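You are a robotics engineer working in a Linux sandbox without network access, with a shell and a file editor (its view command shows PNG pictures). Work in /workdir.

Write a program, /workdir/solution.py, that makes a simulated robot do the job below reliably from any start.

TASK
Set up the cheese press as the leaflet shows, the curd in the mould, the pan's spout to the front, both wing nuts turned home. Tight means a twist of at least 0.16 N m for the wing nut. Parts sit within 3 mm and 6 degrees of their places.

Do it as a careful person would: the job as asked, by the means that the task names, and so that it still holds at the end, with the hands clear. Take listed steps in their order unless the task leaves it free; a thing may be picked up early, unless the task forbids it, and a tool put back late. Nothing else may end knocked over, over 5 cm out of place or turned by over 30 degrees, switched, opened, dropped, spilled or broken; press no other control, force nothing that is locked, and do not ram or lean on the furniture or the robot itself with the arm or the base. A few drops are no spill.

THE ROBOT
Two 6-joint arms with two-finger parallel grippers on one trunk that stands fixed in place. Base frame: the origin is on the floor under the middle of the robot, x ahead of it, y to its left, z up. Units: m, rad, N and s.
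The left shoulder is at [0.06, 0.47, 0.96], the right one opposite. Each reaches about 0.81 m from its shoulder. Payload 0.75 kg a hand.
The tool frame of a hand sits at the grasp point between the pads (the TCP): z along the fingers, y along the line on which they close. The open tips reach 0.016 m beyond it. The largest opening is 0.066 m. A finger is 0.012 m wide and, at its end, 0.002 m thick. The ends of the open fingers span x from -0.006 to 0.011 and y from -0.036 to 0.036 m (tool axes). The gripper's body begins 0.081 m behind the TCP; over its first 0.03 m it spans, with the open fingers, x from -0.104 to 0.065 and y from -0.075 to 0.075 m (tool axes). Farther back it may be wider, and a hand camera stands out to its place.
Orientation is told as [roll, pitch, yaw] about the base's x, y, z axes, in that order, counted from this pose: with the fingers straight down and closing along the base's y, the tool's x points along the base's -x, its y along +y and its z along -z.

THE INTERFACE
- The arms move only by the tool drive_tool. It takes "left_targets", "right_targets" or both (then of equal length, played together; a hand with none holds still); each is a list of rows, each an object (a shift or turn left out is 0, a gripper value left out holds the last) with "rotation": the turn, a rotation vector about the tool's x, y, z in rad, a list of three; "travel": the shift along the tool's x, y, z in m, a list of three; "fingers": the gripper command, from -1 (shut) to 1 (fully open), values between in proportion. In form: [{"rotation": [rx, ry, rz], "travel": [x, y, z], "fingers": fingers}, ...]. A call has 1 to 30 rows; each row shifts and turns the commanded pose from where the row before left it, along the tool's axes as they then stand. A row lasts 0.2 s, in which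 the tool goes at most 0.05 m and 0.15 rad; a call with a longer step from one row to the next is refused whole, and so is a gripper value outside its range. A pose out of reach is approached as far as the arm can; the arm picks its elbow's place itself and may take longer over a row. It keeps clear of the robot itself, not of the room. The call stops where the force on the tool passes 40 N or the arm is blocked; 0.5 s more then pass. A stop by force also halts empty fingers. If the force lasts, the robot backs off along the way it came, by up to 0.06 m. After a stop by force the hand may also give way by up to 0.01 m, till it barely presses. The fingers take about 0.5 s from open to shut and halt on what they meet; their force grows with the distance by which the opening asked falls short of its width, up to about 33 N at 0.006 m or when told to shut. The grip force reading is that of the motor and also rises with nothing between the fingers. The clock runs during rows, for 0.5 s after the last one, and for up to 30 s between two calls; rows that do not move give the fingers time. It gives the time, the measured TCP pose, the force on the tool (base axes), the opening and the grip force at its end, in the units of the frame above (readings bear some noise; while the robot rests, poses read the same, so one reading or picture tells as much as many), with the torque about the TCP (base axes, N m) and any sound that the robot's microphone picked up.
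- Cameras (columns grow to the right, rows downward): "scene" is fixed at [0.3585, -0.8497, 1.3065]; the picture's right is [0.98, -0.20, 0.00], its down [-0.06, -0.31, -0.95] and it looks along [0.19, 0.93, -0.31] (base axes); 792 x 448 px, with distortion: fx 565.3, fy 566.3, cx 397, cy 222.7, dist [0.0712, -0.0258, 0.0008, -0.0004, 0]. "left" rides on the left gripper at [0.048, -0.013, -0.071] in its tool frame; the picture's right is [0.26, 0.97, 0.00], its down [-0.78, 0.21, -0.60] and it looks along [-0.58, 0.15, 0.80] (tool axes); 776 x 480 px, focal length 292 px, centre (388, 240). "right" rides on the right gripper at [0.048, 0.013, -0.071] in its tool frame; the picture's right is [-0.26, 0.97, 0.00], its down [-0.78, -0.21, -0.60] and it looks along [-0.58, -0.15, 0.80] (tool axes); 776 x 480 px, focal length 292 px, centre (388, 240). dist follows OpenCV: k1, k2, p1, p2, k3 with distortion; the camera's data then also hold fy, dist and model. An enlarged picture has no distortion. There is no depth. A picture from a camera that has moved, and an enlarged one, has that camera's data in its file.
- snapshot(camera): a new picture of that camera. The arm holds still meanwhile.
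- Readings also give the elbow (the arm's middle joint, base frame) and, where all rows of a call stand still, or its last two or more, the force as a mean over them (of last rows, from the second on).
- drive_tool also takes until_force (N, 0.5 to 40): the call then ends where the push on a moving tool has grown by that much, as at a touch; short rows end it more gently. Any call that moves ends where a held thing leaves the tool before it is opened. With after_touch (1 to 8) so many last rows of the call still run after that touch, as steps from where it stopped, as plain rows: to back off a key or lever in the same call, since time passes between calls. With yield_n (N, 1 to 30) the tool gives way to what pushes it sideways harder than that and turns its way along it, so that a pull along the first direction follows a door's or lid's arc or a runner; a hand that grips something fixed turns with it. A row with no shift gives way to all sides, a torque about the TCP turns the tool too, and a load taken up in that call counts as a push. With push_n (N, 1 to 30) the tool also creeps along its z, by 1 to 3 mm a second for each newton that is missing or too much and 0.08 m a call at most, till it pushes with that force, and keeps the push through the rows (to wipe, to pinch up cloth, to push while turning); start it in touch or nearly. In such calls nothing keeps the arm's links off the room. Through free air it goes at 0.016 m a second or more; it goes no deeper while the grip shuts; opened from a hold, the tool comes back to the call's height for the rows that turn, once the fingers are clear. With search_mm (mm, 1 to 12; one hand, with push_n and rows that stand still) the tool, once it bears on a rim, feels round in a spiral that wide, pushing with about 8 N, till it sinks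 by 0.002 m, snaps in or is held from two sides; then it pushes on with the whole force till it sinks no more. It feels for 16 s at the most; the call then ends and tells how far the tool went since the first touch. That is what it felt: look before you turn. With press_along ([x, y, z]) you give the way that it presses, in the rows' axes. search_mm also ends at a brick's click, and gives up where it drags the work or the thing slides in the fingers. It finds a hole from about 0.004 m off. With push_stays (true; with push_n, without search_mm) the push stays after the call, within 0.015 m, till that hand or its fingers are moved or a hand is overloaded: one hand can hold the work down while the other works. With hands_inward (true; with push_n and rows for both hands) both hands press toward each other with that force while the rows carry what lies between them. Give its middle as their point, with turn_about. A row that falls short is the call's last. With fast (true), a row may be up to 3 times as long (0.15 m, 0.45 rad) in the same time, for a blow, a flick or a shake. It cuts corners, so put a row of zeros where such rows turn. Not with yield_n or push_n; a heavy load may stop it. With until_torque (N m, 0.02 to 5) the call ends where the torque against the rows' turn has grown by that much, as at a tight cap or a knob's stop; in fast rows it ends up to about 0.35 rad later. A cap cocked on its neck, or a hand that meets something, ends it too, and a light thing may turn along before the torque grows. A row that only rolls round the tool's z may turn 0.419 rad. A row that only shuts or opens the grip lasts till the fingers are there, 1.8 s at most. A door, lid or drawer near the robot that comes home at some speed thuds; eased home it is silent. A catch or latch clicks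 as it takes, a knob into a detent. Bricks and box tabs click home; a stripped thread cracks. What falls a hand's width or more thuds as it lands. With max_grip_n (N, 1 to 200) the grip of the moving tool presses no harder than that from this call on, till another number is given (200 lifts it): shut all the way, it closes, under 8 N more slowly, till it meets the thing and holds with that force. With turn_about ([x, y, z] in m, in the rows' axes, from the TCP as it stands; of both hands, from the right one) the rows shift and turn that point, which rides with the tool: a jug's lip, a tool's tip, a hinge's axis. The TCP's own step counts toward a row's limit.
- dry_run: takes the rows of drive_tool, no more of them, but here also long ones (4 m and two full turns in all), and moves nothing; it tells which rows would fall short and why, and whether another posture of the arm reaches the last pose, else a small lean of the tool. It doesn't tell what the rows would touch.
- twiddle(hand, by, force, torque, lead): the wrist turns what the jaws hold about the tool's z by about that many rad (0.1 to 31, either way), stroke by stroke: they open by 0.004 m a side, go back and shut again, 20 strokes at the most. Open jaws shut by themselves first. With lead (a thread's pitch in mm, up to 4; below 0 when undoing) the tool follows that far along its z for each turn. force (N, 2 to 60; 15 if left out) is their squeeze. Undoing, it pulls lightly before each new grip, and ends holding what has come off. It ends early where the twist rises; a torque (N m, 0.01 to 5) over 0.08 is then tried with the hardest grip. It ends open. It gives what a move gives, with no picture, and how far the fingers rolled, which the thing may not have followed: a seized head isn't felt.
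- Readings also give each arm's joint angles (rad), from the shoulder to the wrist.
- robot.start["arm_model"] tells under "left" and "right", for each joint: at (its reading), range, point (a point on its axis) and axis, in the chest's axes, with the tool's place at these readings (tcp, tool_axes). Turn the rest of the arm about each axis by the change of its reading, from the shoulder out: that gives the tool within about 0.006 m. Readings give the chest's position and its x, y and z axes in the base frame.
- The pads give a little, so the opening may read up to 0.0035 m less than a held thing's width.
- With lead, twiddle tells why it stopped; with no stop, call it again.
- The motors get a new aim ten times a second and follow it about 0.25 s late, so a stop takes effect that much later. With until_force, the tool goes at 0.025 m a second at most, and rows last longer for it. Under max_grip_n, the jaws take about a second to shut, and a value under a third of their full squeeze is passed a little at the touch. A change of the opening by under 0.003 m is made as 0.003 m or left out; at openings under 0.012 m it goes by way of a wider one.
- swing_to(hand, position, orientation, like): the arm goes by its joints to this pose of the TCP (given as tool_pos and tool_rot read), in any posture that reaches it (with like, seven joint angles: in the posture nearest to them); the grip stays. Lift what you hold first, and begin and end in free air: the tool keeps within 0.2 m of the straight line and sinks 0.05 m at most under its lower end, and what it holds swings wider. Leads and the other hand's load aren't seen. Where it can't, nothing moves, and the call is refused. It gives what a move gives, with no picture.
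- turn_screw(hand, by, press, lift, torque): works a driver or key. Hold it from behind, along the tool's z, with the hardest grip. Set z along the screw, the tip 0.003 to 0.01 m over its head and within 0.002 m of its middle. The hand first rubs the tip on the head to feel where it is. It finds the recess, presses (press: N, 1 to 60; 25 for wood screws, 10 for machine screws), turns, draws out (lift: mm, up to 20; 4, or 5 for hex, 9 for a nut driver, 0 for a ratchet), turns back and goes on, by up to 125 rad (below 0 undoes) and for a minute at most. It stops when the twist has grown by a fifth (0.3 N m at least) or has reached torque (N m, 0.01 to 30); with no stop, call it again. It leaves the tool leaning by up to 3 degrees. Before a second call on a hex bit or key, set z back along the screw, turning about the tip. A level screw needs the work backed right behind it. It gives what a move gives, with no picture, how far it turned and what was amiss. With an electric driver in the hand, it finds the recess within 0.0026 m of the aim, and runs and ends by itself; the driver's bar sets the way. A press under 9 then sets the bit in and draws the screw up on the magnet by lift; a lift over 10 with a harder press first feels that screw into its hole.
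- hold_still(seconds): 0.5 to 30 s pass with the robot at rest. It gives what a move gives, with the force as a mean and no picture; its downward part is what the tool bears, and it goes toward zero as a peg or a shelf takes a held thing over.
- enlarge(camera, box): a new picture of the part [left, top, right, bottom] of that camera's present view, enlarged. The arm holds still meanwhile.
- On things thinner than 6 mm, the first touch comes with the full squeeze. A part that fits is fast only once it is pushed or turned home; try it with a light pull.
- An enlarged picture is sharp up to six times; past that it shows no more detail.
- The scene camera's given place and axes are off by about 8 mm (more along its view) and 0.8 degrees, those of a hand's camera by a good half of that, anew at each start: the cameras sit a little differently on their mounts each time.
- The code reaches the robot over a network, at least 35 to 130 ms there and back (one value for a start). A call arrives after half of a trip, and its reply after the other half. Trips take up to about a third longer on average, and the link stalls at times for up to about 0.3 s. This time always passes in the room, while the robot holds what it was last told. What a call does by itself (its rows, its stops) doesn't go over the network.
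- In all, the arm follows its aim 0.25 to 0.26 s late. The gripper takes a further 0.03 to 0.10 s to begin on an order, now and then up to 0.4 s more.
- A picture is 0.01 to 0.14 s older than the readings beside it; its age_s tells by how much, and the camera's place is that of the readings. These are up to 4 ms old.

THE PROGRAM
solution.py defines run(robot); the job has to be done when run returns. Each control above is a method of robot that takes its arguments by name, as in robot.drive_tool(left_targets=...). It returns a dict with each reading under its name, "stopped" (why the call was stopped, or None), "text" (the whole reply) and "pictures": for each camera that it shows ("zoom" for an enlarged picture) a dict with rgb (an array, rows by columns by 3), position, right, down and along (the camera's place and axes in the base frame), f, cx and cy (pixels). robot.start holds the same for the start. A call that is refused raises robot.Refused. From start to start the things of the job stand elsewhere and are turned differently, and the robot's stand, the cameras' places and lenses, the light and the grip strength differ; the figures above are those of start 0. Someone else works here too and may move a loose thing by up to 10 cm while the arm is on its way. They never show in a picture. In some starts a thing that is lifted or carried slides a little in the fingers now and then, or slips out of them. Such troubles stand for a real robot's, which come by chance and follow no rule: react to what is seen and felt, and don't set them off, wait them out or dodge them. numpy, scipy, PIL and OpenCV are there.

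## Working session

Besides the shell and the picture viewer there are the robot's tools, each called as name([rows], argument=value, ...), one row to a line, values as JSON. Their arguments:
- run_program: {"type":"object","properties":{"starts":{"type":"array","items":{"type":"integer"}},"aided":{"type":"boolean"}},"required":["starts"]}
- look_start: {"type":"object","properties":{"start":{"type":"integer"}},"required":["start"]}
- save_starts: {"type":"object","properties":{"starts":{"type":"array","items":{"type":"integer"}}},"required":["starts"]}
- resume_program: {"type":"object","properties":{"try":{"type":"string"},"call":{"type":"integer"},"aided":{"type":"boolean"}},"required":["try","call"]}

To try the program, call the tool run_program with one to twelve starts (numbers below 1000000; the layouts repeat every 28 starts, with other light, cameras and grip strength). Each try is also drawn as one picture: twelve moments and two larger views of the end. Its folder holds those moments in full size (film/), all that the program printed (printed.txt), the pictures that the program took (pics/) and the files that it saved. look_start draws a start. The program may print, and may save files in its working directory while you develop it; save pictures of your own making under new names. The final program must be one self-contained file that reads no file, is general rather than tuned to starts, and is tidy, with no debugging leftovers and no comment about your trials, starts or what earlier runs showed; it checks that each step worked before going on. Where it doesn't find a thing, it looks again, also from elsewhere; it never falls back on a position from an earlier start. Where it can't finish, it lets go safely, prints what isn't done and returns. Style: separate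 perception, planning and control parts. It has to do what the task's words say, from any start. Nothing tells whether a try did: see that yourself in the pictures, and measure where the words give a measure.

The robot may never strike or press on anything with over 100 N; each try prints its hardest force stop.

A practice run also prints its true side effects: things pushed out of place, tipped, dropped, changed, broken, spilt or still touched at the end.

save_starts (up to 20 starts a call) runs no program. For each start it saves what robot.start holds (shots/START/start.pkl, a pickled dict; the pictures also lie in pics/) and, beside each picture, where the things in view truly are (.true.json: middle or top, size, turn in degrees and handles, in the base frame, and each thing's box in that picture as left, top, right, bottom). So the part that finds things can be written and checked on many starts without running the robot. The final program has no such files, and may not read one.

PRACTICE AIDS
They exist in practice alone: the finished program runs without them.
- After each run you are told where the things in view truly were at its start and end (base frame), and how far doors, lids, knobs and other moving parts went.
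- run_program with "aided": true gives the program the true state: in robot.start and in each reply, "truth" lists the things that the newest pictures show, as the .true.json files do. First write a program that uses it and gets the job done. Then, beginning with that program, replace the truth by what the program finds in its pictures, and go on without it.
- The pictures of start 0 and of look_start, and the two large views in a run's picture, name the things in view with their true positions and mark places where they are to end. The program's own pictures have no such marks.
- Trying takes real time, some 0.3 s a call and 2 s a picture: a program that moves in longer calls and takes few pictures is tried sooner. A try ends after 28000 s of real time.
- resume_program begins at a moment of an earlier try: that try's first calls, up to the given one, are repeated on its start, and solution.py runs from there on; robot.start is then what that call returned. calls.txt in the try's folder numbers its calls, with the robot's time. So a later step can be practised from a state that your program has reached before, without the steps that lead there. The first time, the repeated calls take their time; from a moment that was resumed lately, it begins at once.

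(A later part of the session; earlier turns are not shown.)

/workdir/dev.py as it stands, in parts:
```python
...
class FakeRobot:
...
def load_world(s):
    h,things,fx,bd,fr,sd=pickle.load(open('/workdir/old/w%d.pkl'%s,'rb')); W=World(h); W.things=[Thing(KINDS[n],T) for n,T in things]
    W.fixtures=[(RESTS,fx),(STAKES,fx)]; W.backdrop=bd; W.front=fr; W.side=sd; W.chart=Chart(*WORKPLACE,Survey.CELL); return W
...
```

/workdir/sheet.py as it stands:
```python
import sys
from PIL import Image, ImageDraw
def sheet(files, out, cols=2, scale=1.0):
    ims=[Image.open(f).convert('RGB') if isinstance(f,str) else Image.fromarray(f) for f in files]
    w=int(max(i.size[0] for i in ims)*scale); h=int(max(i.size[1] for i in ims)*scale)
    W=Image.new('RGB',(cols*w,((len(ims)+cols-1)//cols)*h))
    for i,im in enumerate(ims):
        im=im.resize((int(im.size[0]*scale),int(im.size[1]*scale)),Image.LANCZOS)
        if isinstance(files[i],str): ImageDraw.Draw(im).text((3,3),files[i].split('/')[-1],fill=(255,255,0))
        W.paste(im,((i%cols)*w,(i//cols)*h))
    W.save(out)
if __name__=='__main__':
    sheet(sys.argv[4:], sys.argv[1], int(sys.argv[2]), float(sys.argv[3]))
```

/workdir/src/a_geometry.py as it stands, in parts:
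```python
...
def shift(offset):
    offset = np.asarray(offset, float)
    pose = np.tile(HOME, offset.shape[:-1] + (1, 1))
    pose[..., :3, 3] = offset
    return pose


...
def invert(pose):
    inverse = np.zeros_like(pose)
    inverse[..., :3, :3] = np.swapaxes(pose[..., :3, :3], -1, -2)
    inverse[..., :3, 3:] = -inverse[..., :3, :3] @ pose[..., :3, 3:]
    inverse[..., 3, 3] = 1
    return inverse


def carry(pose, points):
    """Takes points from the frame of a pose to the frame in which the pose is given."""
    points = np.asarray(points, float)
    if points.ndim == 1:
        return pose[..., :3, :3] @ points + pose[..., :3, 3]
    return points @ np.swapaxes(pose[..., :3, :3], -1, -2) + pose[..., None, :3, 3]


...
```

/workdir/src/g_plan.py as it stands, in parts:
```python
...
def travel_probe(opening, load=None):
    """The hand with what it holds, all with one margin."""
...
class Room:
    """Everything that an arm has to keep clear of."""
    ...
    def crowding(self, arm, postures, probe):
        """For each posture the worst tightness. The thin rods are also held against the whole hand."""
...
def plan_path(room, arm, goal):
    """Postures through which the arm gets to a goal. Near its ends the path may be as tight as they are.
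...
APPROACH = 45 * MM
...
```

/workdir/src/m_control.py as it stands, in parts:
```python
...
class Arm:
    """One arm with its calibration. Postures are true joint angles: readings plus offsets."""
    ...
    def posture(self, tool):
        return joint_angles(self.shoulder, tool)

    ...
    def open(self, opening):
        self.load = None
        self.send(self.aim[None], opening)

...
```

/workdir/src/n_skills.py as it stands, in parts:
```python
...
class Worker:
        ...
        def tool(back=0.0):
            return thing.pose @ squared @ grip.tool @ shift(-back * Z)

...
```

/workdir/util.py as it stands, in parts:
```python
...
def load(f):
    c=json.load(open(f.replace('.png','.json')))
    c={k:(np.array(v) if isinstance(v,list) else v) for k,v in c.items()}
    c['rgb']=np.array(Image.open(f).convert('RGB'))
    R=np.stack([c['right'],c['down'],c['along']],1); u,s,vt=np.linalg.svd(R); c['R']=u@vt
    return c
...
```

```bash
cd /workdir && cat src/h_press.py src/m_control.py
```

```text
# ---- The press: its steps, the strokes that turn a nut, and a place for it within reach ----

@dataclass(eq=False)
class Step:
    """A part's seat on the base, in millimetres: how high it sits, at what height it meets its guide,
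    how far above its seat it may be let go, and how far it may be set off the guide's middle."""
    kind: Kind
    guide: Kind
    x: float
    height: float
    entry: float
    drop: float
    play: float = 0.0

    @property
    def seat(self):
        return shift(np.array([self.x, 0, self.height]) * MM)

    def place(self, world):
        """The seat as it now stands."""
        seat = world.base.pose @ self.seat
        for step, guide in world.seated.items():
            if step.kind is self.guide:
                offset = (place_of(guide.pose) - place_of(seat)) * [1, 1, 0]
                seat = shift(offset * max(0, 1 - self.play * MM / max(norm(offset), 1e-9))) @ seat
        return seat

    def landmarks(self, world):
        """Points of the press that show where the part has to go."""
        if self.height > 150:
            rods = [self.x * MM] if self.x else [-ROD_X, ROD_X]
            return carry(world.base.pose, [(x, 0, ROD_TOP - down) for x in rods for down in (0, 0.01, 0.022)])
        if self.guide is BASE:
            return carry(world.base.pose, [solid.at for solid in (*RODS, *PEGS)])
        ring = along_ring(self.kind.shape.high[0] * 1.15, (self.entry - self.height) * MM * Z, 1)[0]
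        return carry(self.place(world), ring)

    def goals(self, seat):
        yaws = circle(24)[:12] if self.kind is NUT else [0]
        return [Spot(shift(drop * MM * Z) @ seat @ turn(Z, yaw), (self.entry + 16 - self.height - drop) * MM, drop / 15, True)
                for drop in np.arange(0, self.drop + 1, 5) for yaw in yaws]


STEPS = [Step(PAN, BASE, 0, 28, 37.5, 0), Step(GRID, PAN, 0, 31.5, 46, 5, 0.5), Step(MOULD, GRID, 0, 36.5, 46, 0, 1),
         Step(CURD, MOULD, 0, 36.5, 111.5, 45, 1), Step(FOLLOWER, MOULD, 0, 91.5, 111.5, 5),
         Step(PUSHER, FOLLOWER, 0, 101.5, 119.5, 5), Step(BAR, BASE, 0, 151.5, 235, 30),
         *[Step(kind, BASE, x, height, 235, drop) for kind, height, drop in
           ((SPRING, 171.5, 25), (WASHER, 211.5, 10), (NUT, 226, 0)) for x in (-95, 95)]]

BEARINGS = circle(36)
STROKE_SPAN = 10
STROKE_LEANS = np.array([-75, -60, -45, -30, 15, 30, 45, 55, 65, 75, 85]) * DEG
STROKE_OPENING = 0.062
HUB_HEIGHT, WING_HEIGHT, NUT_TRAVEL, PITCH = 10.5 * MM, 18.5 * MM, 9.5 * MM, 1.25 * MM


def stroke_tools(point, bearing, lean):
    """Tool poses with the finger tips at a point of a nut's axis."""
    return shift(point) @ leaning(bearing, lean) @ shift(4 * MM * Z - FINGER_TIP)


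def stroke_strains(arm, seats, room=None):
    """The strain of strokes at each lean and each bearing at which they may end."""
    def postures_at(height):
        points = place_of(seats)[..., None, None, :] + height * Z
        return arm.posture(stroke_tools(points, BEARINGS, STROKE_LEANS[:, None] + 0 * BEARINGS))

    postures = postures_at(WING_HEIGHT)
    costs = strain(postures)
    if room and np.isfinite(costs).any():
        lowest = postures_at(HUB_HEIGHT - NUT_TRAVEL)[np.isfinite(costs)]
        costs[np.isfinite(costs)] += ramp(room.crowding(arm, lowest, hand_probe(STROKE_OPENING)), 0.4, 0.9)
    window = (np.arange(len(BEARINGS))[:, None] + np.arange(STROKE_SPAN + 1)) % len(BEARINGS)
    jumps = abs(np.roll(postures, -1, -2) - postures).max(-1)[..., window[:, :-1]].max(-1)
    return np.where(jumps < 0.8, (costs[..., window].max(-1) + costs[..., window].mean(-1)) / 2, np.inf)


def plan_strokes(room, arms, seat):
    """The arm, the lean and the last bearing for the strokes that turn a nut."""
    costs = np.array([stroke_strains(arm, seat, room) for arm in arms])
    if np.isinf(costs).all():
        raise Trouble("no arm can turn the nut")
    arm, lean, bearing = np.unravel_index(costs.argmin(), costs.shape)
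    return arms[arm], STROKE_LEANS[lean], BEARINGS[bearing]


def step_costs(world, arms, step, thing, poses):
    """How hard a step is with the base at each of some poses."""
    model = World(0.0)
    model.things = [Thing(BASE, HOME)] + [Thing(done.kind, done.seat) for done in STEPS[:STEPS.index(step)]]
    room, kind = Room(model, []), step.kind
    goal = max(step.goals(step.seat), key=lambda goal: place_of(goal.pose)[2])
    grips = [grip for grip in grips_for(kind) if grip.tool[2, 2] < -0.45]
    variants = (circle_of(kind) @ np.array([grip.tool for grip in grips])[:, None]).reshape(-1, 4, 4)
    family = np.arange(len(variants)) // len(circle_of(kind))
    chosen = np.random.default_rng(0).permutation(len(variants))[:150 if kind is not GRID else None]
    probe = hand_probe(grips[0].opening)
    chosen = chosen[[(room.distance(carry(goal.pose @ variant, probe.points)) > probe.margins(probe.points)).all()
                     for variant in variants[chosen]]]
    costs = []
    for arm in arms:
        taking = np.array([visit_strain(arm, Spot(thing.pose), thing.pose @ symmetries(kind) @ grip.tool, world.height).min()
                           for grip in grips])
        taking = np.minimum(taking, LEG_COST * (2 if kind is BAR else 1)) + [grip.cost for grip in grips]
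        tools = poses[:, None] @ goal.pose @ variants[chosen]
        costs.append((visit_strain(arm, goal, tools, world.height) + taking[family[chosen]]).min(1))
    return np.min(costs, 0)


def circle_of(kind):
    return turn(Z, circle(12)) if kind is NUT or not kind.period else symmetries(kind)[:round(2 * math.pi / kind.period)]


def base_gap(world, poses, things):
    """How far the plinth stays from the counter's edge, the backdrop and some things."""
    rim = carry(poses, PLINTH_RIM)
    flat = rim.reshape(-1, 3)
    things = [thing for thing in things if norm(thing.centre - place_of(world.base.pose)) < thing.kind.shape.radius + 0.3]
    gaps = [flat[:, 0] - world.front + 0.022, world.room_behind(flat)] + [thing.distance(flat) for thing in things]
    return np.min(gaps, 0).reshape(rim.shape[:-1]).min(-1)


def misplacement(poses, goal):
    """How far poses of the base are from a goal; turns count much, as they are best made while there is room."""
    ends = np.outer([-0.16, 0.16], X)
    return np.sqrt(np.square(carry(poses, ends) - carry(goal, ends)).sum(-1).mean(-1))


def plan_workplace(world, arms):
    """The pose of the base between the boards at which the steps are easiest, counting the way there."""
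    base = world.base
    dx, dy, yaw = combinations(np.arange(-12, 2) * 0.02, np.arange(-5, 6) * 0.02, np.arange(-6, 7) * 15 * DEG)
    poses = shift(place_of(base.pose) + np.stack([dx, dy, 0 * dx], 1)) @ turn(Z, heading(base.pose) + yaw)
    stay = (dx == 0) & (dy == 0) & (yaw == 0)
    poses = poses[stay | (base_gap(world, poses, world.all(BOARD)) > 0.022)]
    way = misplacement(poses, base.pose)
    costs = 2 * (way > 0.005) + 25 * way
    for step in STEPS[-2:]:
        costs += 3 * np.min([stroke_strains(arm, poses @ step.seat).min((1, 2)) for arm in arms], 0).clip(0, 20)
    best = np.argsort(costs)[:300]
    poses, costs = poses[best], costs[best]
    for step in STEPS:
        costs += step_costs(world, arms, step, world.all(step.kind)[-(step.x > 0)], poses).clip(0, 60)
    return poses[costs.argmin()]


def swept_by_base(start, goal):
    """Room that the plinth may need on its way."""
    return [(PLINTH_ROOM, start @ nudge(share * difference(start, goal))) for share in np.linspace(0, 1, 6)]


DRAG_INERTIA = 0.12 ** 2 + ROD_X ** 2
DRAG_LAG, ROD_OPENING = 6 * MM, 36 * MM


@functools.cache
def rod_grips(rod):
    """Tool poses at the foot of a rod that the hand gets to without touching the base."""
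    tools = np.array([grip.tool for z in (55, 70) for grip in pinches(0, 0, z, 7.6, 6, leans=LEANS[abs(LEANS) < 1.4])])
    tools = (shift(rod * X) @ turn(Z, circle(24))[:, None] @ tools).reshape(-1, 4, 4)
    probe, ways = hand_probe(ROD_OPENING), visit_tools(Spot(HOME, 0), tools, 2)[:, :3]
    model = World(0.0)
    model.things = [Thing(BASE, HOME)]
    gaps = Room(model, []).distance(carry(ways, probe.points))
    return tools[(0.7 * gaps > probe.margins(probe.points)).all((1, 2))]


def dragged(pose, rod, travels):
    """The poses through which the base slides when it is pulled by a rod."""
    poses = [np.tile(pose, (len(travels), 1, 1))]
    for _ in range(8):
        point, step = carry(poses[-1], rod * X), travels / 8
        spin = np.cross(point - place_of(poses[-1]), step)[:, 2] / DRAG_INERTIA
        poses.append(shift(point + step) @ turn(Z, spin) @ shift(-point) @ poses[-1])
    return np.stack(poses, 1)


@dataclass
class Pull:
    """An arm's grip on a rod, given in the frame of the base, and the way that it pulls."""
    arm: "Arm"
    rod: float
    grip: np.ndarray
    travel: np.ndarray


def plan_pull(world, arms, goal):
    """The pull that brings the base nearest to a goal; None if none helps."""
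    base, spot, probe = world.base, Spot(world.base.pose, 0), hand_probe(ROD_OPENING)
    others, before = [thing for thing in world.things if thing is not base], Room(world, arms)
    bearing, length = combinations(circle(36), [0.012, 0.02, 0.03, 0.045, 0.06, 0.08, 0.1])
    travels, options = turn(Z, bearing)[:, :3, 0] * length[:, None], []
    for rod in (-ROD_X, ROD_X):
        poses = dragged(base.pose, rod, travels)
        gaps = base_gap(world, poses, others)
        safe = (gaps >= np.minimum(gaps[:, :1], 0.006 + 0.1 * length[:, None]) - MM).all(1)
        options += [(left, rod, travel, end) for left, travel, end in
                    zip(misplacement(poses[safe, -1], goal), travels[safe], poses[safe, -1])]
    for left, rod, travel, end in sorted(options, key=lambda option: option[0])[:60]:
        if left > misplacement(base.pose, goal) - 0.003:
            break
        tools = shift([0 * travel, travel])[:, None] @ base.pose @ rod_grips(rod)
        costs = np.array([visit_strain(arm, spot, tools, world.height).max(0) for arm in arms]) + 30 * rod_grips(rod)[:, 2, 3]
        after = Room(world.with_pose(base, end), arms)
        for rank in np.argsort(costs, None)[:min(15, np.isfinite(costs).sum())]:
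            side, index = np.unravel_index(rank, costs.shape)
            first, last = postures = arms[side].posture(visit_tools(spot, tools[:, index], 2)[:, :3])
            if (np.isfinite(strain_along(postures[:, 2])) and before.crowding(arms[side], first, probe).max() < 0.8
                    and after.crowding(arms[side], last, probe).max() < 0.8):
                return Pull(arms[side], rod, rod_grips(rod)[index], travel)
    return None


# ======================================================================================
# CONTROL
# ======================================================================================

class Stopped(Trouble):
    """The robot ended a move early."""


class Arm:
    """One arm with its calibration. Postures are true joint angles: readings plus offsets."""

    FRICTION = np.array([2.8, 2.2, 7.8, 0.8, 2.0, 1.8]) * 1e-3
    FRICTION_BY_LOAD = np.array([0, 0.67, 0, 0.3, 0.7, 0])
    FINGERS_DOWN = turn(Y, math.pi)

    def __init__(self, robot, side):
        self.robot, self.side = robot, side
        self.mirror = np.array([-1, 1, 1, -1, 1, -1] if side == "left" else [1] * 6)
        self.shoulder = np.array(robot.start["chest position"]) + [0.06, -0.47 * self.mirror[0], 0]
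        self.offsets, self.mount = np.zeros(6), CAMERA_MOUNT[side]
        self.trim, self.load = np.zeros(6), None
        self.note(robot.start)
        self.aim, self.aim_is_known = self.reading, False

    def note(self, reply):
        tool = shift(reply[f"{self.side}_tool_pos"]) @ self.FINGERS_DOWN
        tool[:3, :3] = Rotation.from_euler("xyz", reply[f"{self.side}_tool_rot"]).as_matrix() @ tool[:3, :3]
        coarse = np.delete(reply[f"{self.side}_joint angles"], 2) * self.mirror
        fine = joint_angles(self.shoulder, tool)
        self.reading = fine if np.all(abs(fine - coarse) < 0.01) else coarse
        self.opening = reply[f"{self.side}_width"]
        self.force = np.array(reply[f"{self.side}_force"])
        self.moment = np.array(reply[f"{self.side}_moment"])

    @property
    def q(self):
        return self.reading + self.offsets

    @property
    def tool(self):
        return tool_pose(self.shoulder, self.q)

    def posture(self, tool):
        return joint_angles(self.shoulder, tool)

    def sag(self, q):
        """How far gravity pulls each joint from its aim."""
        upper, fore, wrist, tool = link_poses(self.shoulder, q)
        hand, arm = tool[..., :3, 2], fore[..., :3, 2]
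        levers = [0 * hand, 2.5 * hand + 8.3 * arm + 15.3 * upper[..., :3, :3] @ unit(UPPER_ARM),
                  1.1 * hand + 8.7 * arm, 9.8 * hand, 3.8 * hand, -1.7 * tool[..., :3, 0]]
        axes = [0 * hand, upper[..., :3, 1], upper[..., :3, 1], arm, wrist[..., :3, 1], hand]
        return 1e-3 * np.stack([(np.cross(lever, -Z) * axis).sum(-1) for lever, axis in zip(levers, axes)], -1)

    def swing(self, q):
        """An absolute move through free air, after which the motors' aim is known."""
        aim = q - self.offsets - self.sag(q)
        tool = tool_pose(self.shoulder, aim)
        turned = Rotation.from_matrix((tool @ self.FINGERS_DOWN)[:3, :3]).as_euler("xyz")
        self.note(self.robot.swing_to(hand=self.side, position=place_of(tool).tolist(), orientation=turned.tolist(),
                                      like=np.insert(aim * self.mirror, 2, 0).tolist()))
        self.aim, self.aim_is_known = aim, True

    def paced(self, path, speed):
        """Postures along a path, one for each row, easing in and out."""
        tools = tool_pose(self.shoulder, path)
        steps = difference(tools[:-1], tools[1:])
        rows = np.maximum(norm(steps[:, :3], axis=1) / (0.2 * speed), norm(steps[:, 3:], axis=1) / min(0.28, 1.4 * speed))
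        rows = np.r_[0, np.cumsum(np.maximum(rows, abs(np.diff(path, axis=0)).max(1) / 0.3) + 1e-9)]
        count = math.ceil(rows[-1]) + (2 if rows[-1] > 1 else 0)
        pace = np.minimum(np.minimum(np.arange(1, count + 1) / 2, np.arange(count, 0, -1) / 3), 1)
        marks = np.cumsum(pace) / pace.sum() * rows[-1]
        return np.stack([np.interp(marks, rows, column) for column in path.T], 1)

    def aims(self, postures):
        """The aims that take the arm through postures: each joint is led by its sag and its friction."""
        last, way, ways = self.q, np.zeros(6), []
        for q in postures:
            moving = abs(q - last) > 7e-4
            way, last = np.where(moving, np.sign(q - last), way), np.where(moving, q, last)
            ways.append(way)
        sag = self.sag(postures)
        return postures - self.offsets - sag + self.trim + np.array(ways) * (self.FRICTION + self.FRICTION_BY_LOAD * abs(sag))

    def send(self, aims, fingers=None, **options):
        """Plays joint aims as rows; raises Stopped where the robot ends them early."""
        for first in range(0, len(aims), 30):
            chunk = np.concatenate([[self.aim], aims[first:first + 30]])
            tools = tool_pose(self.shoulder, chunk)
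            steps = difference(tools[:-1], tools[1:])
            rows = [{"travel": step[:3].tolist(), "rotation": step[3:].tolist()} for step in steps]
            if fingers is not None:
                rows[0]["fingers"] = float(np.clip(2 * fingers / FULL_OPENING - 1, -1, 1))
            if norm(steps[:, :3], axis=1).max() > 0.049 or norm(steps[:, 3:], axis=1).max() > 0.149:
                options["fast"] = True
            reply = self.robot.drive_tool(**{f"{self.side}_targets": rows}, **options)
            self.note(reply)
            self.aim = chunk[-1]
            if reply["stopped"] or "out of reach" in reply["text"]:
                self.aim, self.aim_is_known = self.reading, False
                raise Stopped(f"the {self.side} arm was stopped: {reply['stopped'] or 'out of reach'}")

    def follow(self, legs, speed, rest=0, **options):
        """Goes along chains of postures, slowing down between them, and rests for some rows."""
        if np.isnan(np.concatenate(legs)).any():
            raise Trouble(f"the {self.side} arm does not reach there")
        starts = [self.q] + [leg[-1] for leg in legs]
        aims = self.aims(np.concatenate([self.paced(np.r_[[start], leg], speed) for start, leg in zip(starts, legs)]))
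        self.send(np.concatenate([aims, aims[-1:].repeat(rest, 0)]), **options)

    def go(self, postures, speed=0.26):
        """Goes from posture to posture by even turns of the joints."""
        if not self.aim_is_known:
            self.swing(self.q)
        self.trim = np.zeros(6)
        self.follow([np.linspace(a, b, 12)[1:] for a, b in itertools.pairwise([self.q, *postures])], speed, rest=1)

    def glide(self, tool, speed=0.08):
        """Moves the tool along a straight line."""
        step = difference(self.tool, tool)
        shares = np.linspace(0, 1, 2 + int(norm(step[:3]) / 0.01 + norm(step[3:]) / 0.05))[1:]
        path = self.posture(self.tool @ nudge(shares[:, None] * step))
        if not abs(np.diff(np.r_[[self.q], path], axis=0)).max() < 0.6:
            raise Trouble(f"the {self.side} arm does not reach there")
        self.follow([path], speed, rest=1)

    def settle(self, tool, tolerance=0.8 * MM):
        """Glides to a pose in free air and makes up for what the arm falls short; its height matters least."""
        for _ in range(4):
            self.glide(tool)
            self.trim += 0.4 * (self.posture(tool) - self.q).clip(-0.008, 0.008)
            if norm((place_of(self.tool) - place_of(tool)) * [1, 1, 0.6]) < tolerance:
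                break

    def relax(self):
        """Stops pulling or pushing."""
        self.send((self.reading - self.sag(self.q))[None].repeat(2, 0))

    def open(self, opening):
        self.load = None
        self.send(self.aim[None], opening)

    def shut(self, force=200):
        self.send(self.aim[None], 0, max_grip_n=force)

    def grips(self, width):
        """Whether the opening is that of a thing so wide, which may give a little."""
        return max(0.25 * MM, 0.85 * width - 4 * MM) < self.opening < width + 5 * MM

    def snapshot(self):
        return Shot(self.robot.snapshot(camera=self.side)["pictures"][self.side], self)

    def close_up(self, points, margin=1.15):
        """An enlarged picture round the given points."""
        pixels = blank_view(self.tool @ self.mount).project(points)[0].clip(0, PICTURE_SIZE)
        size = PICTURE_SIZE * np.clip((np.ptp(pixels, axis=0) / PICTURE_SIZE).max() * margin + 0.04, 1 / 6, 1)
        corner = ((pixels.min(0) + pixels.max(0) - size) / 2).clip(0, PICTURE_SIZE - size)
        window = np.r_[corner, corner + size].round().astype(int).tolist()
        return Shot(self.robot.enlarge(camera=self.side, box=window)["pictures"]["zoom"], self)
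```

```bash
cd /workdir && timeout 500 python3 t27.py 3
```

```text
== 3 base [ 0.51 -0.04] -90 -> [ 0.39 -0.02] -75 cost 0.0 front 0.28 3s
  drags ['l100', 'r60', 'l30'] left 2 5s
   pan ['l l-40 c0.7', 'l l-40 c0.7'] [1, 2] 1+3s
   grid ['l l-9 c0.5', 'l l-9@(51,37) c0.6', 'l l30@(51,37) c0.4', 'l l30 c0.8 d5'] [3, 1, 1, 1] 3+2s
   mould ['l l40 c0.4', 'l l40 c0.4'] [3, 3] 0+2s
   curd ['l l59 c0.5', 'l l60 c0.5 d40'] [3, 2] 2+2s
   follower ['l l49 c0.5', 'l l50 c0.6'] [3, 2] 0+2s
   pusher ['r l-39 c0.4', 'r l-40 c0.4'] [1, 2] 0+1s
   bar ['r l50 c0.8', 'r l50 c1.3 d30'] [4, 2] 0+2s
   TROUBLE spring no free way for the right arm 0 ['r l59 c0.4', 'r l60 c0.5'] 3s
   TROUBLE spring no free way for the right arm 0 ['r l39 c0.4', 'r l40 c0.4'] 3s
   washer ['r l50 c0.6', 'r l50 c1.2'] [2, 2] 0+1s
   washer ['r l40 c0.4', 'r l40 c0.4'] [2, 1] 0+0s
   nut ['r l-29 c0.4', 'r l60 c0.4'] [2, 1] 0+1s
   nut ['r l-1 c0.5', 'r l90 c0.6'] [2, 1] 0+0s
   strokes left 45.0 260.0 0.3
   strokes right 55.0 0.0 0.3
```

```bash
cd /workdir && cat t39.py; cat dev.py | head -80; cat src/a_geometry.py | sed -n 1,140p
```

```text
exec(open('dev.py').read())
W=load_world(3); rb=FakeRobot(3); arms=[Arm(rb,k) for k in ('right','left')]; PARK=np.array([-0.2,-0.8,1.85,0,1.8,0])
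for a in arms: a.reading=PARK*a.mirror
W.base.pose=shift([.39,-.02,place_of(W.base.pose)[2]])@turn(Z,-75*DEG)
for st in STEPS[:7]: t=W.all(st.kind)[0]; t.pose=W.base.pose@st.seat; W.seated[st]=t
t=W.all(SPRING)[0]; st=STEPS[7]; V=plan_transfer(W,arms,t,st.goals(st.place(W))); room=Room(W,arms,[t])
for v in V:
    a=v.arm; T=v.spot.pose@v.grip.tool; ld=Load(t,invert(v.grip.tool),v.grip.width); p=travel_probe(v.grip.width,ld)
    print(v.cost,v.spot.rise,t.centre,slant(t.pose),room.crowding(a,a.posture(shift(v.spot.rise*Z)@T),p),Room(W,arms).crowding(a,a.posture(T@shift(-APPROACH*Z)),travel_probe(v.grip.opening)))
    d=room.distance(carry(shift(v.spot.rise*Z)@T,p.points)); print(d.min(),p.points[d.argmin()]*1e3)
import json, glob, pickle, os, sys, time
from PIL import Image
for _f in sorted(glob.glob('/workdir/src/[a-z]_*.py')): exec(compile(open(_f).read(), _f, 'exec'))
np.set_printoptions(precision=2,suppress=True,linewidth=200)
from sheet import sheet
def picture(f):
    c=json.load(open(f.replace('.png','.json')))
    c={k:(np.array(v) if isinstance(v,list) else v) for k,v in c.items()}
    c['rgb']=np.array(Image.open(f).convert('RGB')); return c
def rawpose(c):
    T=shift(c['position']); u,s,vt=np.linalg.svd(np.stack([c['right'],c['down'],c['along']],1)); T[:3,:3]=u@vt; return T
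def draw(view,bodies,scale=1,crop=None,step=None,col=(255,0,255),others=()):
    im=cv2.resize(view.rgb,None,fx=scale,fy=scale,interpolation=cv2.INTER_CUBIC)
    for i,(s,T) in enumerate(bodies):
        P,_=visible_edges(view,s,T,[b for j,b in enumerate(bodies) if j!=i]+list(others),step or s.radius/30)
        for u in (view.project(P)[0]+.5)*scale-.5: cv2.circle(im,(int(u[0]*16),int(u[1]*16)),12,col,-1,cv2.LINE_AA,4)
    if crop is not None:
        x0,y0,x1,y1=(np.array(crop)*scale).astype(int); im=im[max(0,y0):y1,max(0,x0):x1]
    return im
def measure(make,par,views,poses,spread,reaches=(2,1,.6,.4,.4,.4),fixed=(),sig=3.0,tool_fit=True):
    """fit shape parameters (mm) and one pose per view"""
    par=dict(par); names=[k for k in par if k not in fixed]; poses=[p.copy() for p in poses]; p0=dict(par); tot=np.zeros((len(views),6))
    for reach in reaches:
        rows=[];nv=len(views)
        for i,v in enumerate(views):
            s=(make(i,**par)); T=poses[i]; eye=carry(invert(T),v.eye); step=s.radius/50
            P,D=s.edges(eye,step); Pw=carry(T,P); m=v.shows(Pw,[(s,T)]); piv=shift(carry(T,s.centre))
            tr=trace_edges(v,Pw[m],D[m]@T[:3,:3].T,piv,reach*MM)
            G=np.zeros((m.sum(),len(names)+6*nv)); G[:,len(names)+6*i:len(names)+6*i+6]=tr.gain
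            for j,k in enumerate(names):
                for e in (1e-3,-1e-3,1e-4):
                    P2=make(i,**{**par,k:par[k]+e}).edges(eye,step)[0]
                    if P2.shape==P.shape and abs(P2-P).max()<1e-4: G[:,j]=(((P2-P)[m]@T[:3,:3].T)*tr.gain[:,:3]).sum(1)/e; break
                else: print('no jac',k)
            tr.gain=G; rows.append(vars(tr).values())
        tr=EdgeTrace(*joined(rows)); sp=np.r_[[sig]*len(names),np.tile(spread,nv)]; st=np.zeros(len(sp))
        cur=np.r_[[par[k]-p0[k] for k in names],tot.ravel()]
        for tol in (3,2.5,2,1.5,1.2):
            o,t=matched_edges(tr,st,tol); W=tr.gain.T*t*.3
            H=W@tr.gain+np.diag(sp**-2.); st=np.linalg.solve(H,W@o-cur/sp**2)
        for j,k in enumerate(names): par[k]+=st[j]
        for i in range(nv):
            piv=shift(carry(poses[i],make(i,**par).centre)); d=st[len(names)+6*i:][:6]; tot[i]+=d; poses[i]=piv@nudge(d)@invert(piv)@poses[i]
    sd=np.sqrt(np.diag(np.linalg.inv(H)))
    print(' '.join(f'{k}={par[k]:.2f}({sd[j]:.2f})' for j,k in enumerate(names)),'support %.2f'%t.mean())
    return par,poses
class FakeRobot:
    def __init__(s,start): s.start=pickle.load(open(f'/workdir/shots/{start%28}/start.pkl','rb'))
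def truth_of(start): return json.load(open(f'/workdir/shots/{start%28}/pics/000_scene.true.json'))['things']
def load_survey(run,n=16,cal=True):
    start=int(run.split('start')[-1]); rb=FakeRobot(start); arms={s:Arm(rb,s) for s in ('right','left')}
    fs=[f for f in sorted(glob.glob(f'/workdir/runs/{run}/pics/*.png')) if not f.split('/')[-1].startswith('000') and f[:-4].endswith(('left','right'))][:n]
    shots=[Shot(picture(f),arms[f[:-4].split('_')[-1]]) for f in fs]
    cf=f'/workdir/runs/{run}/cal.pkl'; h=None
    if cal:
        if not os.path.exists(cf):
            for a in arms.values(): calibrate_camera(a,[s for s in shots if s.arm is a])
            for s in shots: s.calibrate()
            h=calibrate_joints(list(arms.values()),shots)[0]
            pickle.dump((h,{k:(a.offsets,a.mount) for k,a in arms.items()}),open(cf,'wb'))
        h,c=pickle.load(open(cf,'rb'))
        for k,a in arms.items(): a.offsets,a.mount=c[k]
        for s in shots: s.calibrate()
    return arms,shots,h
def true_pose(t,height=None):
    """pose with origin at the foot, for upright things"""
    return shift([*t['centre'][:2],t['foot_top_z'][0]])@turn(Z,t['yaw']*DEG)
def measure_shared(make,par,groups,spread,reaches=(2,1,.6,.4,.4,.4),fixed=(),sig=3.0,jit=(3e-4,3e-4,3e-4,1e-3,1e-3,1e-3)):
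    """groups: [(views,pose)]; one pose for each group"""
    par=dict(par); names=[k for k in par if k not in fixed]; poses=[g[1].copy() for g in groups]; p0=dict(par); nv=len(groups); tot=np.zeros((nv,6))
    for reach in reaches:
        rows=[]; s=make(**par); step=s.radius/40
        for i,(views,_) in enumerate(groups):
          for v in views:
            T=poses[i]; eye=carry(invert(T),v.eye)
            P,D=s.edges(eye,step); Pw=carry(T,P); m=v.shows(Pw,[(s,T)]); piv=shift(carry(T,s.centre))
            if m.sum()<10: continue
            tr=trace_edges(v,Pw[m],D[m]@T[:3,:3].T,piv,reach*MM)
            G=np.zeros((m.sum(),len(names)+6*nv)); G[:,len(names)+6*i:len(names)+6*i+6]=tr.gain
            for j,k in enumerate(names):
"""Sets up the cheese press as its leaflet shows.

The file has these parts:
  GEOMETRY    poses, the arms' kinematics and the shapes of the hand and of the parts
  PERCEPTION  calibration of the arms and cameras, finding and measuring the parts
  PLANNING    grasps, regrasps, free paths and a working place for the press
  CONTROL     precise moves of the soft arms
  THE JOB     the leaflet's steps, each checked before the next

Lengths are in metres, but in millimetres in the tables of shapes. A pose is a 4 x 4 matrix.
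"""
import copy
import functools
import itertools
import math
from dataclasses import dataclass, field

import cv2
import numpy as np
from numpy.linalg import norm
from scipy.ndimage import distance_transform_edt, map_coordinates
from scipy.sparse import csr_matrix
from scipy.sparse.csgraph import dijkstra
from scipy.spatial import ConvexHull
from scipy.spatial.distance import cdist
from scipy.spatial.transform import Rotation

# ======================================================================================
# GEOMETRY
# ======================================================================================

MM = 0.001
DEG = math.pi / 180
X, Y, Z = np.eye(3)
HOME = np.eye(4)


class Trouble(Exception):
    """A step did not work."""


def unit(v):
    return v / np.maximum(norm(v, axis=-1, keepdims=True), 1e-12)


def wrap(angle, period=2 * math.pi):
    return (angle + period / 2) % period - period / 2


def shift(offset):
    offset = np.asarray(offset, float)
    pose = np.tile(HOME, offset.shape[:-1] + (1, 1))
    pose[..., :3, 3] = offset
    return pose


def turn(axis, angle=1.0):
    vector = np.asarray(angle, float)[..., None] * axis
    pose = np.tile(HOME, vector.shape[:-1] + (1, 1))
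    pose[..., :3, :3] = Rotation.from_rotvec(vector.reshape(-1, 3)).as_matrix().reshape(pose[..., :3, :3].shape)
    return pose


def nudge(step):
    """The pose of a shift and a rotation vector."""
    return shift(step[..., :3]) @ turn(step[..., 3:])


def difference(a, b):
    """The shift and the rotation vector that lead from pose a to pose b, in the axes of a."""
    step = invert(a) @ b
    spin = Rotation.from_matrix(step[..., :3, :3].reshape(-1, 3, 3)).as_rotvec()
    return np.concatenate([step[..., :3, 3], spin.reshape(step.shape[:-2] + (3,))], -1)


def invert(pose):
    inverse = np.zeros_like(pose)
    inverse[..., :3, :3] = np.swapaxes(pose[..., :3, :3], -1, -2)
    inverse[..., :3, 3:] = -inverse[..., :3, :3] @ pose[..., :3, 3:]
    inverse[..., 3, 3] = 1
    return inverse


def carry(pose, points):
    """Takes points from the frame of a pose to the frame in which the pose is given."""
    points = np.asarray(points, float)
    if points.ndim == 1:
        return pose[..., :3, :3] @ points + pose[..., :3, 3]
    return points @ np.swapaxes(pose[..., :3, :3], -1, -2) + pose[..., None, :3, 3]


def place_of(pose):
    return pose[..., :3, 3]


def heading(pose, axis=0):
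    return np.arctan2(pose[..., 1, axis], pose[..., 0, axis])


def slant(pose):
    """The angle between the z axis of a pose and the vertical."""
    return np.arccos(np.clip(pose[..., 2, 2], -1, 1))


def levelled(pose):
    return shift(place_of(pose)) @ turn(Z, heading(pose))


def leaning(azimuth, lean, spin=0.0):
    """A hand whose fingers point down, lean toward an azimuth and are spun about their length."""
    return turn(Z, azimuth) @ turn(Y, math.pi - np.asarray(lean)) @ turn(Z, spin)


def combinations(*values):
    return [grid.ravel() for grid in np.meshgrid(*values, indexing="ij")]


def circle(count):
    return np.arange(count) * 2 * math.pi / count


# ---- Kinematics: waist, shoulder, elbow, forearm roll, wrist bend, wrist roll ----------

UPPER_ARM = np.array([0.05955, 0.0, 0.3])
FOREARM = 0.3
WRIST_TO_TCP = 0.1997
JOINT_RANGE = np.array([[-3.054, -1.815, 0.035, -3.054, -1.832, -3.054],
                        [3.054, 1.221, 3.106, 3.054, 2.199, 3.054]])


def link_poses(shoulder, q):
    """The poses of the upper arm, the forearm, the wrist and the tool."""
    upper = shift(shoulder) @ turn(Z, q[..., 0]) @ turn(Y, q[..., 1])
    fore = upper @ shift(UPPER_ARM) @ turn(Y, q[..., 2])
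    wrist = fore @ shift(FOREARM * Z) @ turn(Z, q[..., 3]) @ turn(Y, q[..., 4])
    return upper, fore, wrist, wrist @ turn(Z, q[..., 5]) @ shift(WRIST_TO_TCP * Z)


def tool_pose(shoulder, q):
    return link_poses(shoulder, q)[3]
```

```bash
cd /workdir && sed -i 's/^        except Trouble as e: print(.   TROUBLE.,step.kind.name,e,/        except Trouble as e:\n          if os.environ.get("DBG"): pickle.dump((a.q,a.opening,T,a.side,[(x.kind.name,x.pose) for x in W.things]),open("dbg.pkl","wb")); R=Room(W,arms); p=travel_probe(a.opening); print(R.crowding(a,np.array([a.q,a.posture(T@shift(-APPROACH*Z))]),p),a.q,a.posture(T@shift(-APPROACH*Z)),place_of(a.tool),place_of(T)); break\n          print("   TROUBLE",step.kind.name,e,/' t27.py && DBG=1 timeout 500 python3 t27.py 3 | tail -12
```

```text
== 3 base [ 0.51 -0.04] -90 -> [ 0.39 -0.02] -75 cost 0.0 front 0.28 4s
  drags ['l100', 'r60', 'l30'] left 2 7s
   pan ['l l-40 c0.7', 'l l-40 c0.7'] [1, 2] 1+3s
   grid ['l l-9 c0.5', 'l l-9@(51,37) c0.6', 'l l30@(51,37) c0.4', 'l l30 c0.8 d5'] [3, 1, 1, 1] 4+2s
   mould ['l l40 c0.4', 'l l40 c0.4'] [3, 3] 0+2s
   curd ['l l59 c0.5', 'l l60 c0.5 d40'] [3, 2] 2+1s
   follower ['l l49 c0.5', 'l l50 c0.6'] [3, 2] 0+2s
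   pusher ['r l-39 c0.4', 'r l-40 c0.4'] [1, 2] 0+1s
   bar ['r l50 c0.8', 'r l50 c1.3 d30'] [4, 2] 0+2s
[1.06 0.71] [ 0.56  0.34  1.04  0.83  1.46 -1.23] [ 0.05  0.64  1.19  1.06  1.4  -1.78] [ 0.41 -0.08  1.15] [ 0.58 -0.24  0.96]
   TROUBLE no arm can turn the nut
   TROUBLE no arm can turn the nut
```

```bash
cd /workdir && cat > t40.py <<'E'
exec(open('dev.py').read())
W=load_world(3); rb=FakeRobot(3); arms=[Arm(rb,k) for k in ('right','left')]; PARK=np.array([-0.2,-0.8,1.85,0,1.8,0])
q,op,T,side,th=pickle.load(open('dbg.pkl','rb'))
for t,(n,p) in zip(W.things,th): t.pose=p
a=arms[0]; a.reading=q-a.offsets; a.opening=op; R=Room(W,arms); g=a.posture(T@shift(-APPROACH*Z))
for op in (op,.04):
  a.opening=op; p=travel_probe(op)
  for nm,s,e in (('to park',q,PARK),('park to goal',PARK,g),('direct',q,g)):
    a.reading=s
    try: print(op,nm,len(plan_path(R,a,e)))
    except Trouble as x: print(op,nm,x)
  a.reading=q; tool=a.tool
  for nm,v in (('up',Z),('back',-tool[:3,2])):
    print(nm,R.crowding(a,a.posture(shift(np.outer(np.arange(0,.1,.005),v))@tool),p))
print(carry(invert(tool),R.rods)[[0,16]])
E
python3 t40.py
```

```text
0.031 to park 2
0.031 park to goal 1
0.031 direct no free way for the right arm
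up [1.06 1.08 1.05 1.07 0.96 0.78 0.66 0.65 0.65 0.65 0.65 0.65 0.65 0.65 0.65 0.65 0.65 0.65  nan  nan]
back [1.06 1.09 1.12 1.16 1.16 1.17 1.21 1.25 1.3  1.35 1.22 0.91 0.73 0.65 0.65 0.65 0.65 0.65 0.65 0.65]
0.04 to park 2
0.04 park to goal 1
0.04 direct 2
up [0.84 0.85 0.86 0.84 0.86 0.78 0.66 0.65 0.65 0.65 0.65 0.65 0.65 0.65 0.65 0.65 0.65 0.65  nan  nan]
back [0.84 0.86 0.88 0.9  0.92 0.94 0.97 0.98 0.98 1.01 1.04 0.91 0.73 0.65 0.65 0.65 0.65 0.65 0.65 0.65]
[[-0.1  -0.    0.13]
 [ 0.02 -0.   -0.02]]
```

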